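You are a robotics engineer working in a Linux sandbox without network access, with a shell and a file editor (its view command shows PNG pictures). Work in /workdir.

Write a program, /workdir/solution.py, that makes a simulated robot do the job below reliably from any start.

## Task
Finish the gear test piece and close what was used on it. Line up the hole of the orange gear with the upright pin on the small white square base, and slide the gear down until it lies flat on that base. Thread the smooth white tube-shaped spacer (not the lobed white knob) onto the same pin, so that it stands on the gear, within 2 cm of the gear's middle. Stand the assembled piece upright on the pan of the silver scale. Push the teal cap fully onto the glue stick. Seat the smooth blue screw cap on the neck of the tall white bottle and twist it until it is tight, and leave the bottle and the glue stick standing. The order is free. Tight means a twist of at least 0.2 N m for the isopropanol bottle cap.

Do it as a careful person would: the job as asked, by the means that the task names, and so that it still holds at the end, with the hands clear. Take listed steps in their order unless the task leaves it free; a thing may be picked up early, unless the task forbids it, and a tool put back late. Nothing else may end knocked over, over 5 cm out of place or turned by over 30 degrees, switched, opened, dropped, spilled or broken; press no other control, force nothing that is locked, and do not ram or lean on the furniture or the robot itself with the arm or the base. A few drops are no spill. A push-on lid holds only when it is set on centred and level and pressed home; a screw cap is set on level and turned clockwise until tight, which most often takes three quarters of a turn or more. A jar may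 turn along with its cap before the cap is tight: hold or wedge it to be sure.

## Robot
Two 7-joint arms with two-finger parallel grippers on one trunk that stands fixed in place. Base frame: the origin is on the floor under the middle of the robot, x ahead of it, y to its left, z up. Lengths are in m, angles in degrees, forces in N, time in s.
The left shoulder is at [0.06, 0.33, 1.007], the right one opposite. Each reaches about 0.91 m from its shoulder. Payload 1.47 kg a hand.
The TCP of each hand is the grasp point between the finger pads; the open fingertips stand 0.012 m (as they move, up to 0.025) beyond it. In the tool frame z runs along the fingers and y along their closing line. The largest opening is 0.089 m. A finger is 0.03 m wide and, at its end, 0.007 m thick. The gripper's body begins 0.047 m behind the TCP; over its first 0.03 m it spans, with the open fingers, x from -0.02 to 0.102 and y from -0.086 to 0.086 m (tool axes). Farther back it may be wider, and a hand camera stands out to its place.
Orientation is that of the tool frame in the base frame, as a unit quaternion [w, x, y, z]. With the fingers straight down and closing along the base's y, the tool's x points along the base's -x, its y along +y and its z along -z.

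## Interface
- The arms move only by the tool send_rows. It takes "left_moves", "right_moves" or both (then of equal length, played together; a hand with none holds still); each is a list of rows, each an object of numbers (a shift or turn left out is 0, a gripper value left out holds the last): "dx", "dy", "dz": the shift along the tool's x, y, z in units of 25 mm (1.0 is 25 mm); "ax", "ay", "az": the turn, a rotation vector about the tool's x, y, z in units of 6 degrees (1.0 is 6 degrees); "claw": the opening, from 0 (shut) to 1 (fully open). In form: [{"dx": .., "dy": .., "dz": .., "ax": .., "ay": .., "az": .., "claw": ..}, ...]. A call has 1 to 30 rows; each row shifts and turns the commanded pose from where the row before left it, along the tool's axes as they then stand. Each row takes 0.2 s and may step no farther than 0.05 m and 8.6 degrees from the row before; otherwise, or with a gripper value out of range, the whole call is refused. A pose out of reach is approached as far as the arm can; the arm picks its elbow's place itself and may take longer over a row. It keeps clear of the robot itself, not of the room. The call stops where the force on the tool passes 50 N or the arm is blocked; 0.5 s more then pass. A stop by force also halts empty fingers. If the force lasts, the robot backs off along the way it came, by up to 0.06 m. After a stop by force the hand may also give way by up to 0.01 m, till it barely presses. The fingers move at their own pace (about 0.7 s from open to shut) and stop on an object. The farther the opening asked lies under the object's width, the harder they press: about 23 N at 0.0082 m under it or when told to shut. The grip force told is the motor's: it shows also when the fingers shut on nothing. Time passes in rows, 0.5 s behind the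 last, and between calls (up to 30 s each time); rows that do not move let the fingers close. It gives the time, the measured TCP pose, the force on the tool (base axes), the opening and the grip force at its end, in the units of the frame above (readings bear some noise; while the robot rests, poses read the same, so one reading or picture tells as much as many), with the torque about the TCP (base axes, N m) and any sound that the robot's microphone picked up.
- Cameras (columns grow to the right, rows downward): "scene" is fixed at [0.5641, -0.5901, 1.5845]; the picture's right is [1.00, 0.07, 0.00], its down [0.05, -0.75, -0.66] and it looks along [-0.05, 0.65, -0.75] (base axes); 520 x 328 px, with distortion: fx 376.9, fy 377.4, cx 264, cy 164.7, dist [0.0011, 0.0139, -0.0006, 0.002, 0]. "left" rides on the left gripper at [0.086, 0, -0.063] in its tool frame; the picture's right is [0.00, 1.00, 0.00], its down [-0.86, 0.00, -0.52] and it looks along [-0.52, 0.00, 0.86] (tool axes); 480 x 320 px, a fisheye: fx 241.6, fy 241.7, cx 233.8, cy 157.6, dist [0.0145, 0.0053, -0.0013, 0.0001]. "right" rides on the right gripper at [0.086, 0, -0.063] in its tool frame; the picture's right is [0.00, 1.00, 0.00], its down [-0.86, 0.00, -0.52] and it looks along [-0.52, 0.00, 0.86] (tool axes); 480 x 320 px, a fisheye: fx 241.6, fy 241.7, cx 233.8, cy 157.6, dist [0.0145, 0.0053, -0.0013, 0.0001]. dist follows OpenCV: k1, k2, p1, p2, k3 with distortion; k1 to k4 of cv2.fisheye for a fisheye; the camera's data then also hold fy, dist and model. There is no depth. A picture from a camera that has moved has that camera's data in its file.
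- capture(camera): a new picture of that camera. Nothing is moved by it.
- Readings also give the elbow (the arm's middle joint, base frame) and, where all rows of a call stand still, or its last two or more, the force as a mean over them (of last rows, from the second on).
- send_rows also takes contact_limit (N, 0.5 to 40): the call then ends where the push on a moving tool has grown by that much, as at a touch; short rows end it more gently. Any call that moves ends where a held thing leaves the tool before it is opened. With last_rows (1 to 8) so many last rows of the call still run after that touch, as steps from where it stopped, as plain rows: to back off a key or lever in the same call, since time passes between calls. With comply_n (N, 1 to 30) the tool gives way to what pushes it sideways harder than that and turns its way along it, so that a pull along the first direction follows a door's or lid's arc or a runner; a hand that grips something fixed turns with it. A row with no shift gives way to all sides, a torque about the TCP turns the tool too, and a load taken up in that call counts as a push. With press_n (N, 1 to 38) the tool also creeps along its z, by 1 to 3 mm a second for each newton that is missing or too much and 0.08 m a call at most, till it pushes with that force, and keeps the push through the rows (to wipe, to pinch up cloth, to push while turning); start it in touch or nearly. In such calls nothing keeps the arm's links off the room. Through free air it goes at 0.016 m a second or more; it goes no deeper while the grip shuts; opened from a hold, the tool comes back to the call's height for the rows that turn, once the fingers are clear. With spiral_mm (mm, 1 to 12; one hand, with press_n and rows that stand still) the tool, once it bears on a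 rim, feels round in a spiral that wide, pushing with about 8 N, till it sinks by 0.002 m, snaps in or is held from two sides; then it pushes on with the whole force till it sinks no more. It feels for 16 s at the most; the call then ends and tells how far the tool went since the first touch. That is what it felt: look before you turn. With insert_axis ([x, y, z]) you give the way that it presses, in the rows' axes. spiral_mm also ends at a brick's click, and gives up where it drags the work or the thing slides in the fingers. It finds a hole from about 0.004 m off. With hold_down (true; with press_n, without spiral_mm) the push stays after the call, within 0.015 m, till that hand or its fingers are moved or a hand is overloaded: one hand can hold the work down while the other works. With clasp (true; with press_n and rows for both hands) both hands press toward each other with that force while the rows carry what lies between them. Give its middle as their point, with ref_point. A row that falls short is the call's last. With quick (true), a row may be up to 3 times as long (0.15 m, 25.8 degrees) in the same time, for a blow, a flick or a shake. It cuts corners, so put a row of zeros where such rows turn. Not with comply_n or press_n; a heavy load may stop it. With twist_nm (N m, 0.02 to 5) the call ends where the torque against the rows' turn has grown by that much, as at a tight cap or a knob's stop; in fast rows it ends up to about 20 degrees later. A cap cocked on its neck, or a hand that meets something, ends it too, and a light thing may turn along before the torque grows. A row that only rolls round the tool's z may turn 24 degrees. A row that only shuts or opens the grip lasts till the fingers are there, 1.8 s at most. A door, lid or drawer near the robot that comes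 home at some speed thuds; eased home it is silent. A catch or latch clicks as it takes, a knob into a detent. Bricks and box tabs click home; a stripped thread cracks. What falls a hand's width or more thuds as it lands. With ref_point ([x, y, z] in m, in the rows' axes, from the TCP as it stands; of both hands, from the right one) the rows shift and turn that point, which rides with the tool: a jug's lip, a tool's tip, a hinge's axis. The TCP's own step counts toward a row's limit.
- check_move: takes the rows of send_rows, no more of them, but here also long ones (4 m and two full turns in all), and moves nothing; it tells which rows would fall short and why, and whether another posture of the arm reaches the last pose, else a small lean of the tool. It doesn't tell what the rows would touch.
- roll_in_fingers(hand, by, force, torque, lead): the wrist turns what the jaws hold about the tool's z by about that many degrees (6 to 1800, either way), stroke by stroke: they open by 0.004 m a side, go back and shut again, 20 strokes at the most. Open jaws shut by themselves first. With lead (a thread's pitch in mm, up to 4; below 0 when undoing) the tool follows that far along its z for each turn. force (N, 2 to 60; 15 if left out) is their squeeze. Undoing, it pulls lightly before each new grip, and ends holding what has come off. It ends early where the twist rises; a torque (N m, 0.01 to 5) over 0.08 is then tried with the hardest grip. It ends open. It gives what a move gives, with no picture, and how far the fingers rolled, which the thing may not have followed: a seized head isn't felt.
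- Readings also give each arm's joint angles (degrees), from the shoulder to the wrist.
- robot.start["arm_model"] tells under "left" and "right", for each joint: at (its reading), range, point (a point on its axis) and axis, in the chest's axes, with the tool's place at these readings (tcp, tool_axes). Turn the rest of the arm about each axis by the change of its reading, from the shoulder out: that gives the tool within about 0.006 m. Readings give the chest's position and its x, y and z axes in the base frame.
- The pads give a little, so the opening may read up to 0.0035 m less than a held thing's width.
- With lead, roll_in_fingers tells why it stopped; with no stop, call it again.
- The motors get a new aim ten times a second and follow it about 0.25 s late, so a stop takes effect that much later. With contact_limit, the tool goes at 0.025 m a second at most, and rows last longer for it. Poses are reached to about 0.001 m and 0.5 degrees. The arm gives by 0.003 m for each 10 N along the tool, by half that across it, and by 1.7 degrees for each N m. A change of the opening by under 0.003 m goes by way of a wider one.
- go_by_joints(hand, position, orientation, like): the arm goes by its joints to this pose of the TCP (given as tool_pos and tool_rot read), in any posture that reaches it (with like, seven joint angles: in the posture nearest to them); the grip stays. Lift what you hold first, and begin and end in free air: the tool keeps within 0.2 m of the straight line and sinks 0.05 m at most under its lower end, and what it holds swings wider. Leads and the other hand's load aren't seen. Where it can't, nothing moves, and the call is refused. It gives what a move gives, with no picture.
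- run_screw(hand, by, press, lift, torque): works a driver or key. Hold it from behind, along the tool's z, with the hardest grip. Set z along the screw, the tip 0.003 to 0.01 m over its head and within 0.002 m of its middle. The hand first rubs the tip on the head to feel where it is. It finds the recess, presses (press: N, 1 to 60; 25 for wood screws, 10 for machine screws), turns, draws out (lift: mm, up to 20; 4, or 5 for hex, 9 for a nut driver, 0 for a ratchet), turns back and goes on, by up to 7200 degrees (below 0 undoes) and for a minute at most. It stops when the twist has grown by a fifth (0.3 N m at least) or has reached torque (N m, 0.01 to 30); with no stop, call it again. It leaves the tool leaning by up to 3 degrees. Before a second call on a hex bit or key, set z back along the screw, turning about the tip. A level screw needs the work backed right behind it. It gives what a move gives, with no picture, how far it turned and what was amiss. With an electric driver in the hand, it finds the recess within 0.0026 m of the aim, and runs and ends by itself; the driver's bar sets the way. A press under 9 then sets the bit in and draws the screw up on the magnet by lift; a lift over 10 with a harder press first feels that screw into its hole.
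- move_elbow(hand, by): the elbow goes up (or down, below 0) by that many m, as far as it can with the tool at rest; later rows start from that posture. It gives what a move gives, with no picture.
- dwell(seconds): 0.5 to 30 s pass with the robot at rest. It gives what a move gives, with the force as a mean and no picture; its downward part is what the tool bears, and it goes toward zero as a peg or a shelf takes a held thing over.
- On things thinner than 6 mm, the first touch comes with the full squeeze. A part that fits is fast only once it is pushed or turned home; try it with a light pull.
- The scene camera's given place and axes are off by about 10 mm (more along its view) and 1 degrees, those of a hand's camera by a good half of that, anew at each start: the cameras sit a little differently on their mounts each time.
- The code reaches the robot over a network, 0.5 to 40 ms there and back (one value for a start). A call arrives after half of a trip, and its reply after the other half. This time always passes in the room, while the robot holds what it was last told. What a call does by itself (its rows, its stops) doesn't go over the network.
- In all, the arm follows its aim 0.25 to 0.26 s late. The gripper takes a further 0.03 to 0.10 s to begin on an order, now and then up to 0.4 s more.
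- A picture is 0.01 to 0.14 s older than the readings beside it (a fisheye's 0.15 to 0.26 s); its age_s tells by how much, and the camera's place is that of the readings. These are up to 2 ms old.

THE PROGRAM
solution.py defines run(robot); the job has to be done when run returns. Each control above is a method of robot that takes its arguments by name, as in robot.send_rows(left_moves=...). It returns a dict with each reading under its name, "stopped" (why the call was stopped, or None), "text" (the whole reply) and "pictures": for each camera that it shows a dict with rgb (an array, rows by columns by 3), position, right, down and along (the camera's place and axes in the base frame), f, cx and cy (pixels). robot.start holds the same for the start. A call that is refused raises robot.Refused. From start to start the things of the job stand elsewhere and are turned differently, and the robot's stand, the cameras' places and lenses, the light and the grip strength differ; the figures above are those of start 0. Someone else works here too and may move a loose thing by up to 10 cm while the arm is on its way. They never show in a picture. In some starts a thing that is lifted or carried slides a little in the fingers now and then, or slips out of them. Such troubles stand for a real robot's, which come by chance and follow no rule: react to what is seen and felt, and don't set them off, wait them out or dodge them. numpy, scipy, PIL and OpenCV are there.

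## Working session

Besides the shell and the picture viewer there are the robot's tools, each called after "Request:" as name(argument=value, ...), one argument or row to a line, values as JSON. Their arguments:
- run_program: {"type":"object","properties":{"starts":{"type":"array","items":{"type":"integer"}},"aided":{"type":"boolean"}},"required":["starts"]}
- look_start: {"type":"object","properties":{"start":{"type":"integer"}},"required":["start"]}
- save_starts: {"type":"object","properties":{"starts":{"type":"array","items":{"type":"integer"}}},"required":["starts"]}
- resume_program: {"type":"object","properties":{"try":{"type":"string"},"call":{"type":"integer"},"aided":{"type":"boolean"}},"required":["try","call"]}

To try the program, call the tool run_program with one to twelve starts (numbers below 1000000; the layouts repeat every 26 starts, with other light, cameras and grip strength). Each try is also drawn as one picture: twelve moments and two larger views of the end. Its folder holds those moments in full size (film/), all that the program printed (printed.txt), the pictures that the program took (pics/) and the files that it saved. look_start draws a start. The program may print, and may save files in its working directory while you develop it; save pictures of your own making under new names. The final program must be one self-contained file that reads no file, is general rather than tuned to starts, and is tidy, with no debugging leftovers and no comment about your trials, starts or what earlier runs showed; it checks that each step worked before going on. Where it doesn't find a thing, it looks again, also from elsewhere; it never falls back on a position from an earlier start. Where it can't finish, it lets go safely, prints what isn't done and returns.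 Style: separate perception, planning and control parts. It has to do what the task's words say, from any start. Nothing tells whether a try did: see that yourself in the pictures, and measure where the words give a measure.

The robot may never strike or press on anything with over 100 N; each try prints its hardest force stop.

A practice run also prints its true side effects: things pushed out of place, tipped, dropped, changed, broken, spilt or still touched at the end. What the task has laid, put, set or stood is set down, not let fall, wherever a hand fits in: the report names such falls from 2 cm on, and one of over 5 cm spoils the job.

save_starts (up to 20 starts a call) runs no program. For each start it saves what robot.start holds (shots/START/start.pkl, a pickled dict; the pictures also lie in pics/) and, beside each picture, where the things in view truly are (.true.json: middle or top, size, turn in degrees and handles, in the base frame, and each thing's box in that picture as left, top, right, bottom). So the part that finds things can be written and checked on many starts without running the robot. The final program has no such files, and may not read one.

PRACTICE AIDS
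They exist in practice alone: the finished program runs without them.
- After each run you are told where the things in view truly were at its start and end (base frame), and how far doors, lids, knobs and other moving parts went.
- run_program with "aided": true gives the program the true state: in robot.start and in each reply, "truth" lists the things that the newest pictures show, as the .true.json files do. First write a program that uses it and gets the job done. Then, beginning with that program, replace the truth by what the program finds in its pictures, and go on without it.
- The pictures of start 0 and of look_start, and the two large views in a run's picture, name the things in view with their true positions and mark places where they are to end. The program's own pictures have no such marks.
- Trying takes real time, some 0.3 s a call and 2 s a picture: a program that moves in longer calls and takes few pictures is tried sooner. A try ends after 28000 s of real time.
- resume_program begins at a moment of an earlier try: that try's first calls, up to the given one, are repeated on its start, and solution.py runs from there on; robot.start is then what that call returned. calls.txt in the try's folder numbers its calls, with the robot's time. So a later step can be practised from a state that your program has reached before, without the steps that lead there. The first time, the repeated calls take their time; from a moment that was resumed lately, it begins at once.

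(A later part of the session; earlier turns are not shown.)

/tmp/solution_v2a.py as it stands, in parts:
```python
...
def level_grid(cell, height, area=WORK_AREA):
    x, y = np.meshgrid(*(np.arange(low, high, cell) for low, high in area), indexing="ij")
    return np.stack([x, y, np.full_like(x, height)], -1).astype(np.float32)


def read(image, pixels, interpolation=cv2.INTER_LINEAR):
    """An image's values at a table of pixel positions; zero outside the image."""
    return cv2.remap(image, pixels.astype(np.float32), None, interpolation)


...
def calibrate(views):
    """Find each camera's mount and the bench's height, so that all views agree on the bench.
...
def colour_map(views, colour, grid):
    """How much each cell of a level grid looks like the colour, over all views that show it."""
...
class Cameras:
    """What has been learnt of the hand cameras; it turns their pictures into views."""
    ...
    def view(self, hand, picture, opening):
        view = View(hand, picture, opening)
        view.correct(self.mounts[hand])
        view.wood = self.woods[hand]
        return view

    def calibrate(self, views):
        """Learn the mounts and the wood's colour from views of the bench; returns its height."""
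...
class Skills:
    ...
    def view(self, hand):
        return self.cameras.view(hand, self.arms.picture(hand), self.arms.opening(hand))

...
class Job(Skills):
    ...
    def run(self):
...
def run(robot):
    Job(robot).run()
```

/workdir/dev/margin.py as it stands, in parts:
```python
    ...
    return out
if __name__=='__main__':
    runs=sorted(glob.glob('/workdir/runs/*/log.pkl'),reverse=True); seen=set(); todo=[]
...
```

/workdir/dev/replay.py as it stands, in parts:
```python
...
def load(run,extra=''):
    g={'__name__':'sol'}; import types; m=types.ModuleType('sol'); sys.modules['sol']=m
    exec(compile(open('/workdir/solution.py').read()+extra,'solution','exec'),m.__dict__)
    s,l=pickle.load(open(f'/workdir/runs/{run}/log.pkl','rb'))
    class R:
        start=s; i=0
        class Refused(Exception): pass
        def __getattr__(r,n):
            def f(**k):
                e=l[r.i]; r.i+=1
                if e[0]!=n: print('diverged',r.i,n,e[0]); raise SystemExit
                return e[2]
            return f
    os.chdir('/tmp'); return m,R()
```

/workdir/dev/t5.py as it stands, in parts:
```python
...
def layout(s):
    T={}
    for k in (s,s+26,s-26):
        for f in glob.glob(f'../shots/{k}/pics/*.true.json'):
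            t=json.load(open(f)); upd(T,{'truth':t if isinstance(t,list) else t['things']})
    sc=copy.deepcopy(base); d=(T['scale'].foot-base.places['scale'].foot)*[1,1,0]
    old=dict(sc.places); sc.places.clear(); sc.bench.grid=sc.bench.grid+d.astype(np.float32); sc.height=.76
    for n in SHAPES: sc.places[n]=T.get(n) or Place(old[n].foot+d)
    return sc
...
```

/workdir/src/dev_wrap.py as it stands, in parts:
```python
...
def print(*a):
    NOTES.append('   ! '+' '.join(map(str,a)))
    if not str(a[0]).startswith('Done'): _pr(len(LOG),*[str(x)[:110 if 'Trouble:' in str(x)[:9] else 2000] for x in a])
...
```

Request:
run_program(
  starts=[2025,2026,2027,2028,2029,2030,2031,2032,2033,2034,2035,2036],
)

```text
start 2025: the program ran to its end; ended at 750 s after 656 calls; force stops 0; side effects: none; picture: runs/045_start2025/film.png
truly, at the start (base frame, m): printed gear middle [0.45, 0.057, 0.768], turned 75.0 degrees; test axle foot top [0.556, -0.045, 0.767], turned 68.0 degrees; printed spacer middle [0.406, 0.191, 0.772], turned 102.0 degrees; printed test axle middle [0.556, -0.045, 0.782], turned 68.0 degrees; kitchen scale pan top [0.758, -0.1, 0.778], turned -90.0 degrees; glue stick middle [0.552, 0.18, 0.803], turned 54.0 degrees; isopropanol bottle middle [0.587, -0.303, 0.851], turned 85.0 degrees; isopropanol bottle cap middle [0.5, -0.2, 0.768], turned -90.0 degrees; glue stick cap middle [0.45, 0.28, 0.774], turned -90.0 degrees; kitchen scale tare button middle [0.654, -0.155, 0.779], slid to -0.0 (shut 0.0, open 0.002)
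truly, at the end (base frame, m): printed gear middle [0.739, -0.1, 0.794], turned 120.0 degrees; test axle foot top [0.738, -0.1, 0.785], turned 110.0 degrees; printed spacer middle [0.738, -0.099, 0.814], turned 147.0 degrees; printed test axle middle [0.738, -0.1, 0.8], turned 110.0 degrees; kitchen scale pan top [0.758, -0.1, 0.778], turned -90.0 degrees; glue stick middle [0.554, 0.179, 0.803], turned 54.0 degrees; isopropanol bottle middle [0.587, -0.303, 0.851], turned 85.0 degrees
truly, parts that move: kitchen scale tare button slides from 0 (shut) to 2 (open) mm: -0 at the start, -0 to -0 on the way, -0 at the end
Done: the test piece, assembled and on the scale
Done: the cap on the glue stick
Trouble: the bottle is nowhere to be seen
Trouble: the bottle is nowhere to be seen
Trouble: the bottle is nowhere to be seen
Trouble: the bottle is nowhere to be seen
Trouble: the bottle is nowhere to be seen
Trouble: the bottle is nowhere to be seen
Trouble: the bottle is nowhere to be seen
Trouble: the bottle is nowhere to be seen
Trouble: the bottle is nowhere to be seen
Trouble: the bottle is nowhere to be seen
Trouble: the bottle is nowhere to be seen
Trouble: the bottle is nowhere to be seen
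Not done: the cap tight on the bottle

start 2026: the program ran to its end; ended at 327 s after 229 calls; force stops 0; side effects: none; picture: runs/045_start2026/film.png
truly, at the start (base frame, m): printed gear middle [0.415, 0.16, 0.768], turned -82.0 degrees; test axle foot top [0.576, 0.025, 0.767], turned 32.0 degrees; printed spacer middle [0.478, 0.14, 0.772], turned -41.0 degrees; printed test axle middle [0.576, 0.025, 0.782], turned 32.0 degrees; kitchen scale pan top [0.758, -0.15, 0.778], turned -90.0 degrees; glue stick middle [0.527, 0.128, 0.803], turned -164.0 degrees; isopropanol bottle middle [0.48, -0.064, 0.851], turned -7.0 degrees; glue stick cap middle [0.45, 0.23, 0.774], turned -90.0 degrees; isopropanol bottle cap middle [0.5, -0.25, 0.768], turned -90.0 degrees; sponge middle [0.65, 0.14, 0.776]; kitchen scale tare button middle [0.654, -0.205, 0.779], slid to -0.0 (shut 0.0, open 0.002); usb stick middle [0.625, 0.29, 0.764], turned -70.0 degrees
truly, at the end (base frame, m): printed gear middle [0.74, -0.15, 0.794], turned -115.0 degrees; test axle foot top [0.74, -0.15, 0.785], turned 100.0 degrees; printed spacer middle [0.74, -0.15, 0.814], turned 135.0 degrees; printed test axle middle [0.74, -0.15, 0.8], turned 100.0 degrees; kitchen scale pan top [0.758, -0.15, 0.778], turned -90.0 degrees; glue stick middle [0.528, 0.128, 0.803], turned -164.0 degrees; isopropanol bottle middle [0.481, -0.063, 0.851], turned -18.0 degrees
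truly, parts that move: kitchen scale tare button slides from 0 (shut) to 2 (open) mm: -0 at the start, -0 to -0 on the way, -0 at the end
Done: the test piece, assembled and on the scale
Done: the cap on the glue stick
Done: the cap tight on the bottle

start 2027: the program ran to its end; ended at 364 s after 273 calls; force stops 0; side effects: none; picture: runs/045_start2027/film.png
truly, at the start (base frame, m): printed gear middle [0.414, -0.057, 0.768], turned 134.0 degrees; test axle foot top [0.49, 0.09, 0.767], turned 7.0 degrees; printed spacer middle [0.508, -0.151, 0.772], turned -19.0 degrees; printed test axle middle [0.49, 0.09, 0.782], turned 7.0 degrees; kitchen scale pan top [0.708, -0.1, 0.778], turned -90.0 degrees; glue stick middle [0.323, 0.285, 0.803], turned 1.0 degrees; isopropanol bottle middle [0.365, -0.158, 0.851], turned 69.0 degrees; glue stick cap middle [0.4, 0.28, 0.774], turned -90.0 degrees; isopropanol bottle cap middle [0.45, -0.2, 0.768], turned -90.0 degrees; sponge middle [0.6, 0.19, 0.776]; kitchen scale tare button middle [0.604, -0.155, 0.779], slid to -0.0 (shut 0.0, open 0.002)
truly, at the end (base frame, m): printed gear middle [0.69, -0.1, 0.794], turned -99.0 degrees; test axle foot top [0.69, -0.1, 0.785], turned 20.0 degrees; printed spacer middle [0.69, -0.098, 0.814], turned 144.0 degrees; printed test axle middle [0.69, -0.1, 0.8], turned 20.0 degrees; kitchen scale pan top [0.708, -0.1, 0.778], turned -90.0 degrees; glue stick middle [0.325, 0.284, 0.803], turned 1.0 degrees; isopropanol bottle middle [0.368, -0.16, 0.851], turned 59.0 degrees; glue stick cap middle [0.325, 0.284, 0.842], turned -113.0 degrees; isopropanol bottle cap middle [0.368, -0.16, 0.939], turned -55.0 degrees
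truly, parts that move: kitchen scale tare button slides from 0 (shut) to 2 (open) mm: -0 at the start, -0 to -0 on the way, -0 at the end
Done: the test piece, assembled and on the scale
Done: the cap on the glue stick
Done: the cap tight on the bottle

start 2028: the program ran to its end; ended at 467 s after 353 calls; force stops 0; side effects: none; picture: runs/045_start2028/film.png
truly, at the start (base frame, m): printed gear middle [0.572, 0.132, 0.768], turned 91.0 degrees; test axle foot top [0.624, -0.076, 0.767], turned -74.0 degrees; printed spacer middle [0.447, 0.176, 0.772], turned 162.0 degrees; printed test axle middle [0.624, -0.076, 0.782], turned -74.0 degrees; kitchen scale pan top [0.808, -0.1, 0.778], turned -90.0 degrees; glue stick middle [0.413, 0.102, 0.803], turned 135.0 degrees; isopropanol bottle middle [0.587, -0.285, 0.851], turned 164.0 degrees; isopropanol bottle cap middle [0.55, -0.2, 0.768], turned -90.0 degrees; glue stick cap middle [0.5, 0.28, 0.774], turned -90.0 degrees; kitchen scale tare button middle [0.704, -0.155, 0.779], slid to -0.0 (shut 0.0, open 0.002)
truly, at the end (base frame, m): printed gear middle [0.79, -0.1, 0.794], turned 111.0 degrees; test axle foot top [0.789, -0.1, 0.785], turned -71.0 degrees; printed spacer middle [0.789, -0.102, 0.814], turned -132.0 degrees; printed test axle middle [0.789, -0.1, 0.8], turned -71.0 degrees; kitchen scale pan top [0.808, -0.1, 0.778], turned -90.0 degrees; glue stick middle [0.414, 0.102, 0.803], turned 134.0 degrees; isopropanol bottle middle [0.593, -0.289, 0.851], turned 147.0 degrees; isopropanol bottle cap middle [0.593, -0.289, 0.939], turned 9.0 degrees
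truly, parts that move: kitchen scale tare button slides from 0 (shut) to 2 (open) mm: -0 at the start, -0 to -0 on the way, -0 at the end; filament dryer key slides from 0 (shut) to 3 (open) mm: -0 at the start, -0 to -0 on the way, -0 at the end
Trouble: the move was stopped: stopped in row 14 (right hand): the held thing left the tool; the commanded pose is now the measured one
Trouble: the axle is nowhere to be seen
Done: the test piece, assembled and on the scale
Done: the cap on the glue stick
Done: the cap tight on the bottle

start 2029: the program ran to its end; ended at 322 s after 226 calls; force stops 0; side effects: none; picture: runs/045_start2029/film.png
truly, at the start (base frame, m): printed gear middle [0.515, 0.195, 0.768], turned -104.0 degrees; test axle foot top [0.578, -0.022, 0.767], turned 98.0 degrees; printed spacer middle [0.372, -0.197, 0.772], turned 132.0 degrees; printed test axle middle [0.578, -0.022, 0.782], turned 98.0 degrees; kitchen scale pan top [0.758, -0.1, 0.778], turned -90.0 degrees; glue stick middle [0.414, 0.387, 0.803], turned -96.0 degrees; isopropanol bottle middle [0.454, 0.068, 0.851], turned 177.0 degrees; isopropanol bottle cap middle [0.5, -0.2, 0.768], turned -90.0 degrees; kitchen scale tare button middle [0.654, -0.155, 0.779], slid to -0.0 (shut 0.0, open 0.002); glue stick cap middle [0.45, 0.28, 0.774], turned -90.0 degrees; printed knob middle [0.66, -0.23, 0.772], turned 12.0 degrees
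truly, at the end (base frame, m): printed gear middle [0.737, -0.1, 0.794], turned -51.0 degrees; test axle foot top [0.738, -0.1, 0.785], turned 110.0 degrees; printed spacer middle [0.738, -0.1, 0.814], turned 114.0 degrees; printed test axle middle [0.738, -0.1, 0.8], turned 110.0 degrees; kitchen scale pan top [0.758, -0.1, 0.778], turned -90.0 degrees; glue stick middle [0.415, 0.388, 0.803], turned -96.0 degrees; isopropanol bottle middle [0.452, 0.07, 0.851], turned 141.0 degrees; glue stick cap middle [0.415, 0.388, 0.842], turned -69.0 degrees
truly, parts that move: kitchen scale tare button slides from 0 (shut) to 2 (open) mm: -0 at the start, -0 to -0 on the way, -0 at the end
Done: the test piece, assembled and on the scale
Done: the cap on the glue stick
Done: the cap tight on the bottle

start 2030: the program ran to its end; ended at 325 s after 240 calls; force stops 0; side effects: none; picture: runs/045_start2030/film.png
truly, at the start (base frame, m): printed gear middle [0.42, 0.335, 0.768], turned 47.0 degrees; test axle foot top [0.517, 0.055, 0.767], turned -71.0 degrees; printed spacer middle [0.475, 0.171, 0.772], turned 0.0 degrees; printed test axle middle [0.517, 0.055, 0.782], turned -71.0 degrees; kitchen scale pan top [0.758, -0.15, 0.778], turned -90.0 degrees; glue stick middle [0.557, 0.437, 0.803], turned -30.0 degrees; isopropanol bottle middle [0.516, -0.122, 0.851], turned -15.0 degrees; glue stick cap middle [0.45, 0.23, 0.774], turned -90.0 degrees; usb stick middle [0.625, 0.29, 0.764], turned -70.0 degrees; sponge middle [0.65, 0.14, 0.776]; sanding block middle [0.635, 0.47, 0.775], turned -95.0 degrees
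truly, at the end (base frame, m): printed gear middle [0.74, -0.15, 0.794], turned 37.0 degrees; test axle foot top [0.74, -0.151, 0.785], turned -80.0 degrees; printed spacer middle [0.739, -0.151, 0.814], turned 11.0 degrees; printed test axle middle [0.74, -0.151, 0.8], turned -80.0 degrees; kitchen scale pan top [0.758, -0.15, 0.778], turned -90.0 degrees; glue stick middle [0.558, 0.438, 0.803], turned -29.0 degrees; isopropanol bottle middle [0.52, -0.124, 0.851], turned -39.0 degrees; glue stick cap middle [0.558, 0.438, 0.842], turned -70.0 degrees
truly, parts that move: kitchen scale tare button slides from 0 (shut) to 2 (open) mm: -0 at the start, -0 to -0 on the way, -0 at the end
Done: the test piece, assembled and on the scale
Done: the cap on the glue stick
Done: the cap tight on the bottle

start 2031: the program ran to its end; ended at 356 s after 256 calls; force stops 0; side effects: none; picture: runs/045_start2031/film.png
truly, at the start (base frame, m): printed gear middle [0.423, 0.166, 0.768], turned 164.0 degrees; test axle foot top [0.529, 0.194, 0.767], turned -167.0 degrees; printed spacer middle [0.487, 0.024, 0.772], turned -154.0 degrees; printed test axle middle [0.529, 0.194, 0.782], turned -167.0 degrees; kitchen scale pan top [0.808, -0.1, 0.778], turned -90.0 degrees; glue stick middle [0.615, 0.402, 0.803], turned 127.0 degrees; isopropanol bottle middle [0.606, 0.068, 0.851], turned -7.0 degrees; glue stick cap middle [0.5, 0.28, 0.774], turned -90.0 degrees; isopropanol bottle cap middle [0.55, -0.2, 0.768], turned -90.0 degrees; usb stick middle [0.675, 0.34, 0.764], turned -70.0 degrees; sponge middle [0.7, 0.19, 0.776]
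truly, at the end (base frame, m): printed gear middle [0.788, -0.1, 0.794], turned 175.0 degrees; test axle foot top [0.788, -0.1, 0.785], turned -160.0 degrees; printed spacer middle [0.787, -0.099, 0.814], turned -137.0 degrees; printed test axle middle [0.788, -0.1, 0.8], turned -160.0 degrees; kitchen scale pan top [0.808, -0.1, 0.778], turned -90.0 degrees; glue stick middle [0.617, 0.403, 0.803], turned 127.0 degrees; isopropanol bottle middle [0.605, 0.066, 0.851], turned -25.0 degrees; glue stick cap middle [0.617, 0.403, 0.842], turned -70.0 degrees
truly, parts that move: kitchen scale tare button slides from 0 (shut) to 2 (open) mm: -0 at the start, -0 to -0 on the way, -0 at the end
Done: the test piece, assembled and on the scale
Done: the cap on the glue stick
Done: the cap tight on the bottle

start 2032: the program ran to its end; ended at 399 s after 281 calls; force stops 0; side effects: none; picture: runs/045_start2032/film.png
truly, at the start (base frame, m): printed gear middle [0.586, 0.338, 0.768], turned 48.0 degrees; test axle foot top [0.608, 0.24, 0.767], turned 79.0 degrees; printed spacer middle [0.453, -0.016, 0.772], turned -115.0 degrees; printed test axle middle [0.608, 0.24, 0.782], turned 79.0 degrees; kitchen scale pan top [0.808, -0.15, 0.778], turned -90.0 degrees; glue stick middle [0.421, 0.057, 0.803], turned 123.0 degrees; isopropanol bottle middle [0.584, -0.008, 0.851], turned 64.0 degrees; isopropanol bottle cap middle [0.55, -0.25, 0.768], turned -90.0 degrees
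truly, at the end (base frame, m): printed gear middle [0.79, -0.148, 0.794], turned 134.0 degrees; test axle foot top [0.79, -0.149, 0.785], turned -170.0 degrees; printed spacer middle [0.79, -0.149, 0.814], turned 56.0 degrees; printed test axle middle [0.79, -0.149, 0.8], turned -170.0 degrees; kitchen scale pan top [0.808, -0.15, 0.778], turned -90.0 degrees; glue stick middle [0.423, 0.056, 0.803], turned 123.0 degrees; isopropanol bottle middle [0.586, -0.006, 0.851], turned 45.0 degrees
truly, parts that move: kitchen scale tare button slides from 0 (shut) to 2 (open) mm: -0 at the start, -0 to -0 on the way, -0 at the end
Done: the test piece, assembled and on the scale
Done: the cap on the glue stick
Done: the cap tight on the bottle

start 2033: the program ran to its end; ended at 364 s after 256 calls; force stops 0; side effects: none; picture: runs/045_start2033/film.png
truly, at the start (base frame, m): printed gear middle [0.357, -0.059, 0.768], turned 46.0 degrees; test axle foot top [0.363, 0.187, 0.767], turned 150.0 degrees; printed spacer middle [0.336, 0.017, 0.772], turned 40.0 degrees; printed test axle middle [0.363, 0.187, 0.782], turned 150.0 degrees; kitchen scale pan top [0.708, -0.1, 0.778], turned -90.0 degrees; glue stick middle [0.443, 0.156, 0.803], turned -55.0 degrees; isopropanol bottle middle [0.384, -0.254, 0.851], turned -177.0 degrees; isopropanol bottle cap middle [0.45, -0.2, 0.768], turned -90.0 degrees; kitchen scale tare button middle [0.604, -0.155, 0.779], slid to -0.0 (shut 0.0, open 0.002); printed knob middle [0.61, -0.23, 0.772], turned 12.0 degrees; glue stick cap middle [0.4, 0.28, 0.774], turned -90.0 degrees; kitchen scale middle [0.69, -0.1, 0.769], turned -90.0 degrees; cleaning cloth middle [0.665, -0.385, 0.763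], its own corners [[0.584, -0.314, 0.761], [0.583, -0.32, 0.763], [0.587, -0.319, 0.764], [0.591, -0.316, 0.766]], 27% lying open
truly, at the end (base frame, m): printed gear middle [0.689, -0.1, 0.794], turned -133.0 degrees; test axle foot top [0.689, -0.099, 0.785], turned 20.0 degrees; printed spacer middle [0.688, -0.099, 0.814], turned -100.0 degrees; printed test axle middle [0.689, -0.099, 0.8], turned 20.0 degrees; kitchen scale pan top [0.708, -0.1, 0.778], turned -90.0 degrees; glue stick middle [0.444, 0.155, 0.803], turned -55.0 degrees; isopropanol bottle middle [0.383, -0.253, 0.851], turned 154.0 degrees; isopropanol bottle cap middle [0.383, -0.253, 0.939], turned 79.0 degrees; sanding block middle [0.585, 0.52, 0.775], turned -95.0 degrees
truly, parts that move: kitchen scale tare button slides from 0 (shut) to 2 (open) mm: -0 at the start, -0 to -0 on the way, -0 at the end
Done: the test piece, assembled and on the scale
Done: the cap on the glue stick
Done: the cap tight on the bottle

start 2034: the program ran to its end; ended at 332 s after 245 calls; force stops 0; side effects: none; picture: runs/045_start2034/film.png
truly, at the start (base frame, m): printed gear middle [0.314, 0.218, 0.768], turned 77.0 degrees; test axle foot top [0.369, -0.002, 0.767], turned 164.0 degrees; printed spacer middle [0.375, -0.147, 0.772], turned -66.0 degrees; printed test axle middle [0.369, -0.002, 0.782], turned 164.0 degrees; kitchen scale pan top [0.708, -0.1, 0.778], turned -90.0 degrees; glue stick middle [0.465, 0.281, 0.803], turned 130.0 degrees; isopropanol bottle middle [0.505, 0.074, 0.851], turned 135.0 degrees; isopropanol bottle cap middle [0.45, -0.2, 0.768], turned -90.0 degrees; glue stick cap middle [0.4, 0.28, 0.774], turned -90.0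 degrees; kitchen scale tare button middle [0.604, -0.155, 0.779], slid to -0.0 (shut 0.0, open 0.002); printed knob middle [0.61, -0.23, 0.772], turned 12.0 degrees
truly, at the end (base frame, m): printed gear middle [0.689, -0.099, 0.794], turned -6.0 degrees; test axle foot top [0.69, -0.1, 0.785], turned 110.0 degrees; printed spacer middle [0.691, -0.099, 0.814], turned -90.0 degrees; printed test axle middle [0.69, -0.1, 0.8], turned 110.0 degrees; kitchen scale pan top [0.708, -0.1, 0.778], turned -90.0 degrees; glue stick middle [0.466, 0.281, 0.803], turned 130.0 degrees; isopropanol bottle middle [0.509, 0.073, 0.851], turned 109.0 degrees; glue stick cap middle [0.466, 0.281, 0.842], turned -140.0 degrees; sanding block middle [0.585, 0.52, 0.775], turned -95.0 degrees
truly, parts that move: kitchen scale tare button slides from 0 (shut) to 2 (open) mm: -0 at the start, -0 to -0 on the way, -0 at the end
Done: the test piece, assembled and on the scale
Done: the cap on the glue stick
Done: the cap tight on the bottle

start 2035: the program ran to its end; ended at 352 s after 264 calls; force stops 0; side effects: none; picture: runs/045_start2035/film.png
truly, at the start (base frame, m): printed gear middle [0.497, 0.416, 0.768], turned 60.0 degrees; test axle foot top [0.503, 0.179, 0.767], turned 168.0 degrees; printed spacer middle [0.601, 0.244, 0.772], turned -96.0 degrees; printed test axle middle [0.503, 0.179, 0.782], turned 168.0 degrees; kitchen scale pan top [0.808, -0.05, 0.778], turned -90.0 degrees; glue stick middle [0.416, 0.241, 0.803], turned 43.0 degrees; isopropanol bottle middle [0.519, -0.059, 0.851], turned 49.0 degrees; isopropanol bottle cap middle [0.55, -0.15, 0.768], turned -90.0 degrees; glue stick cap middle [0.5, 0.33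, 0.774], turned -90.0 degrees
truly, at the end (base frame, m): printed gear middle [0.786, -0.048, 0.794], turned 19.0 degrees; test axle foot top [0.785, -0.048, 0.785], turned 110.0 degrees; printed spacer middle [0.785, -0.048, 0.814], turned -165.0 degrees; printed test axle middle [0.785, -0.048, 0.8], turned 110.0 degrees; kitchen scale pan top [0.808, -0.05, 0.778], turned -90.0 degrees; glue stick middle [0.418, 0.241, 0.803], turned 43.0 degrees; isopropanol bottle middle [0.524, -0.06, 0.851], turned 29.0 degrees; glue stick cap middle [0.418, 0.241, 0.842], turned -100.0 degrees
truly, parts that move: kitchen scale tare button slides from 0 (shut) to 2 (open) mm: -0 at the start, -0 to -0 on the way, -0 at the end
Done: the test piece, assembled and on the scale
Done: the cap on the glue stick
Done: the cap tight on the bottle

start 2036: the program ran to its end; ended at 475 s after 338 calls; force stops 0; side effects: none; picture: runs/045_start2036/film.png
truly, at the start (base frame, m): printed gear middle [0.368, 0.149, 0.768], turned -73.0 degrees; test axle foot top [0.491, 0.086, 0.767], turned -77.0 degrees; printed spacer middle [0.594, -0.053, 0.772], turned 18.0 degrees; printed test axle middle [0.491, 0.086, 0.782], turned -77.0 degrees; kitchen scale pan top [0.758, -0.1, 0.778], turned -90.0 degrees; glue stick middle [0.516, 0.366, 0.803], turned 64.0 degrees; isopropanol bottle middle [0.397, -0.188, 0.851], turned -21.0 degrees; glue stick cap middle [0.45, 0.28, 0.774], turned -90.0 degrees; isopropanol bottle cap middle [0.5, -0.2, 0.768], turned -90.0 degrees; sponge middle [0.65, 0.19, 0.776]
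truly, at the end (base frame, m): printed gear middle [0.74, -0.098, 0.794], turned -123.0 degrees; test axle foot top [0.74, -0.099, 0.785], turned -70.0 degrees; printed spacer middle [0.74, -0.101, 0.814], turned 69.0 degrees; printed test axle middle [0.74, -0.099, 0.8], turned -70.0 degrees; kitchen scale pan top [0.758, -0.1, 0.778], turned -90.0 degrees; glue stick middle [0.517, 0.367, 0.803], turned 64.0 degrees; isopropanol bottle middle [0.399, -0.191, 0.851], turned -40.0 degrees; glue stick cap middle [0.517, 0.367, 0.842], turned 108.0 degrees; isopropanol bottle cap middle [0.399, -0.191, 0.939], turned -122.0 degrees
truly, parts that move: kitchen scale tare button slides from 0 (shut) to 2 (open) mm: -0 at the start, -0 to -0 on the way, -0 at the end
Trouble: the move was stopped: stopped in row 7 (right hand): the held thing left the tool; the commanded pose is now the measured one
Done: the test piece, assembled and on the scale
Trouble: the move was stopped: stopped in row 10 (left hand): the held thing left the tool; the commanded pose is now the measured one
Trouble: the glue cap is not where it should be
Done: the cap on the glue stick
Done: the cap tight on the bottle
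```

```bash
cd /workdir; export OMP_NUM_THREADS=1; ls runs/045_start2025/pics | head -8; ls runs/045_start2025/pics | wc -l; python - <<'E'
import pickle,numpy as np,glob
np.set_printoptions(precision=3,suppress=True)
for r in ('018_start129','027_start1036'):
    o=pickle.load(open(f'/tmp/mg/{r}.pkl','rb')); print(r,[(round(float(s),2),round(q,2),p) for v,q,p,l,s in o['bottle']])
import collections
tab=collections.defaultdict(list)
for f in glob.glob('/tmp/mg/*.pkl'):
    o=pickle.load(open(f,'rb'))
    for k,c in o.items():
        if c:
            b=max(c,key=lambda x:x[0]*x[1]); rank=sorted([-x[4] for x in c if x[3]==b[3] and abs(x[2][2]-b[2][2])<.005]).index(-b[4]); tab[k].append((b[4],b[1],rank))
for k,v in tab.items():
    v=np.array(v,float); print(k,'score',np.percentile(v[:,0],[0,2,10,50]),'q',np.percentile(v[:,1],[0,2,10,50]),'rank',np.bincount(v[:,2].astype(int)))
E
cat runs/045_start2025/pics/$(ls runs/045_start2025/pics | grep json | sed -n 5p) | cut -c1-500
```

```text
000_left.json
000_left.png
000_right.json
000_right.png
000_scene.json
000_scene.png
003_left.json
003_left.png
454
018_start129 [(0.81, 0.0, array([0.735, 0.517, 0.761])), (0.79, np.float64(0.03), array([ 0.581, -0.421,  0.761])), (0.76, np.float64(0.07), array([ 0.722, -0.432,  0.761])), (0.76, np.float64(0.01), array([ 0.6  , -0.368,  0.761])), (1.69, np.float64(0.26), array([ 0.789, -0.074,  0.779])), (1.51, np.float64(0.24), array([ 0.807, -0.098,  0.779])), (1.46, np.float64(0.21), array([ 0.795, -0.117,  0.779])), (0.69, np.float64(0.11), array([ 0.609, -0.1  ,  0.779]))]
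027_start1036 [(0.81, np.float64(0.02), array([ 0.572, -0.421,  0.76 ])), (0.76, np.float64(0.04), array([ 0.721, -0.441,  0.76 ])), (0.75, np.float64(0.01), array([ 0.633, -0.446,  0.76 ])), (0.73, np.float64(0.01), array([ 0.602, -0.372,  0.76 ])), (1.47, np.float64(0.28), array([ 0.794, -0.054,  0.778])), (1.24, np.float64(0.17), array([ 0.797, -0.1  ,  0.778])), (0.93, np.float64(0.17), array([ 0.76 , -0.052,  0.778])), (0.83, np.float64(0.26), array([ 0.745, -0.067,  0.778]))]
gear score [0.657 0.96  1.072 1.155] q [0.627 0.815 0.857 0.899] rank [142]
spacer score [0.747 0.755 0.802 0.861] q [0.84  0.845 0.947 1.   ] rank [142]
axle score [0.796 0.828 0.904 0.964] q [0.784 0.812 0.914 0.985] rank [142]
glue cap score [0.347 0.489 0.557 0.665] q [0.784 0.811 0.892 0.935] rank [142]
glue stick score [0.646 0.673 0.762 0.931] q [0.575 0.779 0.826 0.899] rank [142]
bottle cap score [0.768 0.775 0.815 0.876] q [0.552 0.581 0.691 0.857] rank [142]
bottle score [0.73  0.766 0.811 0.89 ] q [0.256 0.801 0.862 0.928] rank [120  21   1]
scale score [1.56  1.569 1.581 1.62 ] q [0.811 0.838 0.87  0.946] rank [142]
{"position": [0.3722, -0.1246, 1.1323], "right": [0.6447, 0.7645, 0.0034], "down": [0.6536, -0.5534, 0.5162], "along": [0.3965, -0.3305, -0.8565], "f": 241.6, "cx": 233.8, "cy": 157.6, "fy": 241.7, "dist": [0.0145, 0.0053, -0.0013, 0.0001], "model": "fisheye", "age_s": 0.226}
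```

```bash
cd /workdir; export OMP_NUM_THREADS=1; ls shots | sort -n | tr '\n' ' ' | cut -c1-300; echo; cat > dev/cache.py <<'E'
import sys,glob,pickle,types,os,json,numpy as np
from PIL import Image
def module(path='/workdir/solution.py'):
    m=types.ModuleType('sol'); sys.modules['sol']=m; exec(compile(open(path).read(),'solution','exec'),m.__dict__); return m
def pictures(run):
    out=[]
    for f in sorted(glob.glob(run+'/pics/*_left.json')+glob.glob(run+'/pics/*_right.json'))[:16]:
        d=json.load(open(f)); d['rgb']=np.array(Image.open(f[:-4]+'png').convert('RGB')); out.append((f[:-5].split('_')[-1],d))
    return out
def truth(run):
    k=int(run.split('start')[-1])%26; T={}
    for d in glob.glob('/workdir/shots/*'):
        if int(os.path.basename(d))%26==k:
            for f in glob.glob(d+'/pics/*.true.json'):
                t=json.load(open(f))
                for x in (t if isinstance(t,list) else t['things']):
                    if 'centre' in x: T.setdefault(x['name'],np.array(x['centre']))
    return T
def views(m,run):
    c=m.Cameras(); f='/tmp/cal/'+os.path.basename(run)+'.pkl'; P=pictures(run)
    if os.path.exists(f):
        h,c.mounts,c.woods=pickle.load(open(f,'rb')); return h,[c.view(a,p,.089) for a,p in P]
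    V=[c.view(a,p,.089) for a,p in P]; h=c.calibrate(V); os.makedirs('/tmp/cal',exist_ok=True); pickle.dump((h,c.mounts,c.woods),open(f,'wb')); return h,V
def runs():
    seen={}
    for d in sorted(glob.glob('/workdir/runs/0[1-9]*_start*'),reverse=True):
        if int(os.path.basename(d)[:3])>=18 and len(glob.glob(d+'/pics/*.png'))>20: seen.setdefault(d.split('start')[-1],d)
    return list(seen.values())
if __name__=='__main__':
    m=module('/tmp/solution_v2a.py')
    for d in runs()[int(sys.argv[1])::2]:
        try: views(m,d)
        except Exception as e: print(d,repr(e))
E
cd dev; python -c "
from cache import *
print(len(runs())); r=runs()[0]; print(r,[a for a,_ in pictures(r)],truth(r)['isopropanol bottle'])"; (timeout 560 python cache.py 0 & timeout 560 python cache.py 1; wait); ls /tmp/cal | wc -l
```

```text
0 1 2 3 4 5 6 7 8 9 10 11 12 13 14 15 16 17 18 19 20 21 22 23 24 25 26 27 28 29 30 31 32 33 34 35 36 37 38 39 

170
/workdir/runs/045_start2036 ['left', 'right', 'left', 'right', 'left', 'right', 'left', 'right', 'left', 'right', 'left', 'right', 'left', 'right', 'left', 'right'] [ 0.397 -0.188  0.851]
119
```

```bash
cd /workdir/dev; export OMP_NUM_THREADS=1; (timeout 400 python cache.py 0 & timeout 400 python cache.py 1; wait); ls /tmp/cal | wc -l; cat > feat.py <<'E'
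from cache import *
import cv2
m=module('/tmp/solution_v2a.py')
R=[('grey',.14,0,.03),('grey',.07,0,.03),('grey',.14,.045,.06),('wood',0,.045,.06),('wood',0,0,.03),('wood',.07,0,.03),('blue',.166,.014,.019),('blue',.166,.024,.032),('blue',.166,0,.008),('grey',.183,0,.012),('wood',.166,0,.02),('wood',.183,.03,.045),('blue',.14,0,.03),('blue',0,0,.03)]
def feats(V,floor,area):
    area=[(a-.06,b+.06) for a,b in area]; maps={}; F=[]
    for c,h,i,o in R:
        if (c,h) not in maps: maps[c,h]=m.colour_map(V,c,m.level_grid(m.MAP_CELL,floor+h,area))
        n=int(o/m.MAP_CELL)+1; r=m.MAP_CELL*np.hypot(*np.mgrid[-n:n+1,-n:n+1]); k=((r>=i)&(r<=o)).astype(np.float32)
        F.append(cv2.filter2D(maps[c,h],-1,k/k.sum())[24:-24,24:-24])
    return np.stack(F,-1).astype(np.float16),m.level_grid(m.MAP_CELL,floor,area)[24:-24,24:-24,:2]
if __name__=='__main__':
    os.makedirs('/tmp/ft',exist_ok=True)
    for d in runs()[int(sys.argv[1])::2]:
        if not os.path.exists('/tmp/cal/'+os.path.basename(d)+'.pkl'): continue
        h,V=views(m,d); F,g=feats(V,h,m.WITHIN_REACH); pickle.dump((F,g,truth(d)['isopropanol bottle']),open('/tmp/ft/'+os.path.basename(d)+'.pkl','wb'))
E
```

```text
170
```

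```bash
cd /workdir/dev; export OMP_NUM_THREADS=1; (timeout 570 python feat.py 0 & timeout 570 python feat.py 1; wait); ls /tmp/ft | wc -l
```

```text
170
```

```bash
cd /workdir; cat dev/feat.py; cat dev/cache.py; grep -n "LOOKS" -A32 src/p1_see.py | head -120
```

```text
from cache import *
import cv2
m=module('/tmp/solution_v2a.py')
R=[('grey',.14,0,.03),('grey',.07,0,.03),('grey',.14,.045,.06),('wood',0,.045,.06),('wood',0,0,.03),('wood',.07,0,.03),('blue',.166,.014,.019),('blue',.166,.024,.032),('blue',.166,0,.008),('grey',.183,0,.012),('wood',.166,0,.02),('wood',.183,.03,.045),('blue',.14,0,.03),('blue',0,0,.03)]
def feats(V,floor,area):
    area=[(a-.06,b+.06) for a,b in area]; maps={}; F=[]
    for c,h,i,o in R:
        if (c,h) not in maps: maps[c,h]=m.colour_map(V,c,m.level_grid(m.MAP_CELL,floor+h,area))
        n=int(o/m.MAP_CELL)+1; r=m.MAP_CELL*np.hypot(*np.mgrid[-n:n+1,-n:n+1]); k=((r>=i)&(r<=o)).astype(np.float32)
        F.append(cv2.filter2D(maps[c,h],-1,k/k.sum())[24:-24,24:-24])
    return np.stack(F,-1).astype(np.float16),m.level_grid(m.MAP_CELL,floor,area)[24:-24,24:-24,:2]
if __name__=='__main__':
    os.makedirs('/tmp/ft',exist_ok=True)
    for d in runs()[int(sys.argv[1])::2]:
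        if not os.path.exists('/tmp/cal/'+os.path.basename(d)+'.pkl'): continue
        h,V=views(m,d); F,g=feats(V,h,m.WITHIN_REACH); pickle.dump((F,g,truth(d)['isopropanol bottle']),open('/tmp/ft/'+os.path.basename(d)+'.pkl','wb'))
import sys,glob,pickle,types,os,json,numpy as np
from PIL import Image
def module(path='/workdir/solution.py'):
    m=types.ModuleType('sol'); sys.modules['sol']=m; exec(compile(open(path).read(),'solution','exec'),m.__dict__); return m
def pictures(run):
    out=[]
    for f in sorted(glob.glob(run+'/pics/*_left.json')+glob.glob(run+'/pics/*_right.json'))[:16]:
        d=json.load(open(f)); d['rgb']=np.array(Image.open(f[:-4]+'png').convert('RGB')); out.append((f[:-5].split('_')[-1],d))
    return out
def truth(run):
    k=int(run.split('start')[-1])%26; T={}
    for d in glob.glob('/workdir/shots/*'):
        if int(os.path.basename(d))%26==k:
            for f in glob.glob(d+'/pics/*.true.json'):
                t=json.load(open(f))
                for x in (t if isinstance(t,list) else t['things']):
                    if 'centre' in x: T.setdefault(x['name'],np.array(x['centre']))
    return T
def views(m,run):
    c=m.Cameras(); f='/tmp/cal/'+os.path.basename(run)+'.pkl'; P=pictures(run)
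    if os.path.exists(f):
        h,c.mounts,c.woods=pickle.load(open(f,'rb')); return h,[c.view(a,p,.089) for a,p in P]
    V=[c.view(a,p,.089) for a,p in P]; h=c.calibrate(V); os.makedirs('/tmp/cal',exist_ok=True); pickle.dump((h,c.mounts,c.woods),open(f,'wb')); return h,V
def runs():
    seen={}
    for d in sorted(glob.glob('/workdir/runs/0[1-9]*_start*'),reverse=True):
        if int(os.path.basename(d)[:3])>=18 and len(glob.glob(d+'/pics/*.png'))>20: seen.setdefault(d.split('start')[-1],d)
    return list(seen.values())
if __name__=='__main__':
    m=module('/tmp/solution_v2a.py')
    for d in runs()[int(sys.argv[1])::2]:
        try: views(m,d)
        except Exception as e: print(d,repr(e))
286:LOOKS = {
287-    "gear": Look((("orange", 0.016, 0.007, 0.021, 0.7), ("orange", 0.016, 0.031, 0.038, -0.7),
288-                  ("dark", 0.016, 0.0, 0.002, 0.6), ("dark", 0.016, 0.008, 0.020, -1.0)),
289-                 (teeth(0.0232, 0.027, 18, 0.016, ORANGE), rim(0.0047, 0.016, DARK)), period=20.0),
290-    "spacer": Look((("white", 0.025, 0.007, 0.014, 1.0), ("white", 0.025, 0.019, 0.025, -0.7),
291-                    ("white", 0.025, 0.0, 0.003, -0.4)),
292-                   (rim(0.015, 0.025, LIGHT), rim(0.0058, 0.025, DARK))),
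293-    "axle": Look((("white", 0.007, 0.0, 0.030, 1.0), ("white", 0.007, 0.044, 0.052, -1.0)),
294-                 (rounded_rectangle((BASE_SIDE, BASE_SIDE), 0.003, BASE_HEIGHT, LIGHT),),
295-                 period=90.0, on_any_shade=True),
296-    "glue cap": Look((("teal", 0.028, 0.0, 0.011, 1.0), ("teal", 0.028, 0.018, 0.024, -1.0)),
297-                     (rim(0.0122, 0.028, TEAL), rim(0.0121, 0.0, TEAL, NEAR))),
298-    "glue stick": Look((("white", 0.087, 0.0, 0.008, 0.6), ("white", 0.068, 0.0, 0.011, 0.5),
299-                        ("white", 0.087, 0.018, 0.026, -0.7)),
300-                       (rim(0.0082, 0.087, LIGHT), rim(0.0124, 0.068, LIGHT, NEAR),
301-                        rim(0.0124, 0.0, DARK, NEAR, 20))),
302-    "bottle cap": Look((("blue", 0.016, 0.0, 0.015, 1.0), ("blue", 0.016, 0.021, 0.028, -1.0)),
303-                       (rim(0.0166, 0.016, BLUE), rim(0.0165, 0.0, BLUE, NEAR))),
304-    "bottle": Look((("grey", 0.14, 0.0, 0.030, 0.6), ("wood", 0.0, 0.045, 0.06, 0.3),
305-                    ("wood", 0.0, 0.0, 0.03, -0.5), ("blue", 0.166, 0.014, 0.019, 1.5)),
306-                   (rim(0.0128, 0.183, DARK), rim(0.017, 0.165, BLUE, NEAR, 60))),
307-    "scale": Look((("grey", 0.018, 0.0, 0.085, 1.0), ("wood", 0.018, 0.13, 0.15, 0.7)),
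308-                  (rounded_rectangle(SCALE_SIDES, SCALE_CORNER, 0.018, (-0.8, 0.0, 1.0)),),
309-                  period=180.0),
310-}
311-
312-# The pin fills the seated gear's hole, and the seated cap runs into the blue ring on the neck.
313-SEATED_EDGES = {
314:    "gear": LOOKS["gear"].edges[:1],
315-    "bottle cap": (rim(0.0166, 0.016, BLUE, FAR), rim(0.017, -0.007, BLUE, NEAR)),
316-}
317-
318-# In the fingers' shadow the spacer is now lighter, now darker than what lies behind it.
319:HELD_LOOKS = {
320:    "spacer": replace(LOOKS["spacer"], on_any_shade=True,
321:                      edges=(*LOOKS["spacer"].edges, rim(0.015, 0.0, LIGHT, NEAR))),
322-}
323-
324-
325-def look_of(name, seated=False):
326:    look = LOOKS[name]
327-    return replace(look, edges=SEATED_EDGES.get(name, look.edges)) if seated else look
328-
329-
330-def askew_look(name, lean):
331-    """The part about its middle, with its top tipped by this angle."""
332:    radius, half, rings = SHAPES[name].radius, SHAPES[name].height / 2, LOOKS[name].rings
333-    edges, colour = (rim(radius, half, LIGHT), rim(radius, -half, LIGHT, NEAR)), rings[0][0]
334-    if name == "spacer":
335-        edges += (rim(0.0058, half, DARK, UPPER_HOLE, 20), rim(0.0058, -half, DARK, LOWER_HOLE, 20))
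336-        colour = "grey"
337-    if lean > LYING_LEAN:
338-        rings = ((colour, 0.0, 0.0, 0.011, 1.0), (colour, 0.0, 0.025, 0.031, -0.6))
339-    else:
340-        rings = tuple((colour, half, *rest) for colour, _, *rest in rings)
341-    period = {0.0: 0.0, 90.0: 180.0}.get(lean, 360.0)
342-    return Look(rings, edges, period, on_any_shade=True, lean=lean)
343-
344-
345-def colour_candidates(look, views, floor, area, count=4):
346-    """The best (score, foot) pairs for a thing that stands at this height within the area."""
347-    border = max(ring[3] for ring in look.rings)
348-    area = [(low - border, high + border) for low, high in area]
349-    maps, score = {}, 0.0
350-    for colour, height, inner, outer, weight in look.rings:
351-        if (colour, height) not in maps:
352-            grid = level_grid(MAP_CELL, floor + height, area)
353-            maps[colour, height] = colour_map(views, colour, grid)
354-        reach = int(outer / MAP_CELL) + 1
355-        radii = MAP_CELL * np.hypot(*np.mgrid[-reach:reach + 1, -reach:reach + 1])
356-        kernel = ((radii >= inner) & (radii <= outer)).astype(np.float32)
357-        score = score + weight * cv2.filter2D(maps[colour, height], -1, kernel / kernel.sum())
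358-    inside = (slice(int(border / MAP_CELL), -int(border / MAP_CELL)),) * 2
359-    score, feet = score[inside], level_grid(MAP_CELL, floor, area)[inside].astype(float)
360-    peaks = score == ndimage.maximum_filter(score, 9)
361-    return [(score[peaks][k], feet[peaks][k]) for k in np.argsort(-score[peaks])[:count]]
362-
363-
364-class OutlineFit:
--
484:    fit = OutlineFit(HELD_LOOKS.get(load.name, LOOKS[load.name]), [view])
485-    expected = view.tool_point + view.tool_axes @ load.foot
486-    sight = unit(expected + UP * SHAPES[load.name].height / 2 - view.point)
487-    shifts = shift_grid(0.0182, 0.0007, view.tool_axes[:, 2])
488-    shifts = (shifts[:, None] + shift_grid(0.0045, 0.0015, view.tool_axes[:, 0])).reshape(-1, 3)
489-    place, quality = fit.fine(*fit.coarse(expected, shifts), free_height=True)
490-    if quality < FAIR_FIT:
491-        return load
492-    seen = (place.foot - view.tool_point) @ view.tool_axes
493-    if load.seen is None:
494-        across = np.clip(seen, -0.001, 0.001) * [0, 1, 0]
495-        return replace(load, foot=load.foot + across, seen=seen)
496-    slide, sight = (seen - load.seen) * [1, 0, 1], sight @ view.tool_axes
497-    if np.hypot(slide @ sight / DEPTH_DOUBT, np.cross(slide, sight)[1] / CROSS_DOUBT) < 1:
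498-        return load
499-    return replace(load, foot=load.foot + slide, seen=seen)
500-
501-
502-def patchiness(cap, middle, outward, views):
503-    """How unevenly one end of a cap is shaded; an end that no view shows counts as in doubt."""
504-    centre, spreads = middle + outward * SHAPES[cap].height / 2, []
505-    disc = shift_grid(0.8, 0.1, *np.eye(2))
506-    disc = disc[np.hypot(*disc.T) < 0.81]
507-    slopes = np.column_stack([disc, np.ones(len(disc))])
508-    for view in views:
509-        sight = unit(view.point - centre)
510-        across, facing = unit(np.cross(outward, sight)), sight @ outward
511-        spokes = SHAPES[cap].radius * np.array([across, facing * np.cross(outward, across)])
512-        pixels = view.project(centre + disc @ spokes)[None]
513-        if facing > 0.25 and read(view.open_pixels, pixels, cv2.INTER_NEAREST).all():
514-            shades = read(view.tones, pixels)[0, :, 2]
515-            spreads.append(np.std(shades - slopes @ np.linalg.lstsq(slopes, shades, rcond=None)[0]))
516-    return np.mean(spreads or OPEN_FROM_SIDE)
--
652:            for score, foot in colour_candidates(LOOKS[name], views, ground + lift, area):
653-                if name != "scale" and abs(self.ground(foot)[2] - ground) > 0.001:
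654-                    continue
655-                score = min(score, 1.0) * self.credit(name, foot)
656-                if score > max(best[0], 0.2):
657-                    place, quality = measure(look_of(name, lift > 0), foot, views,
```

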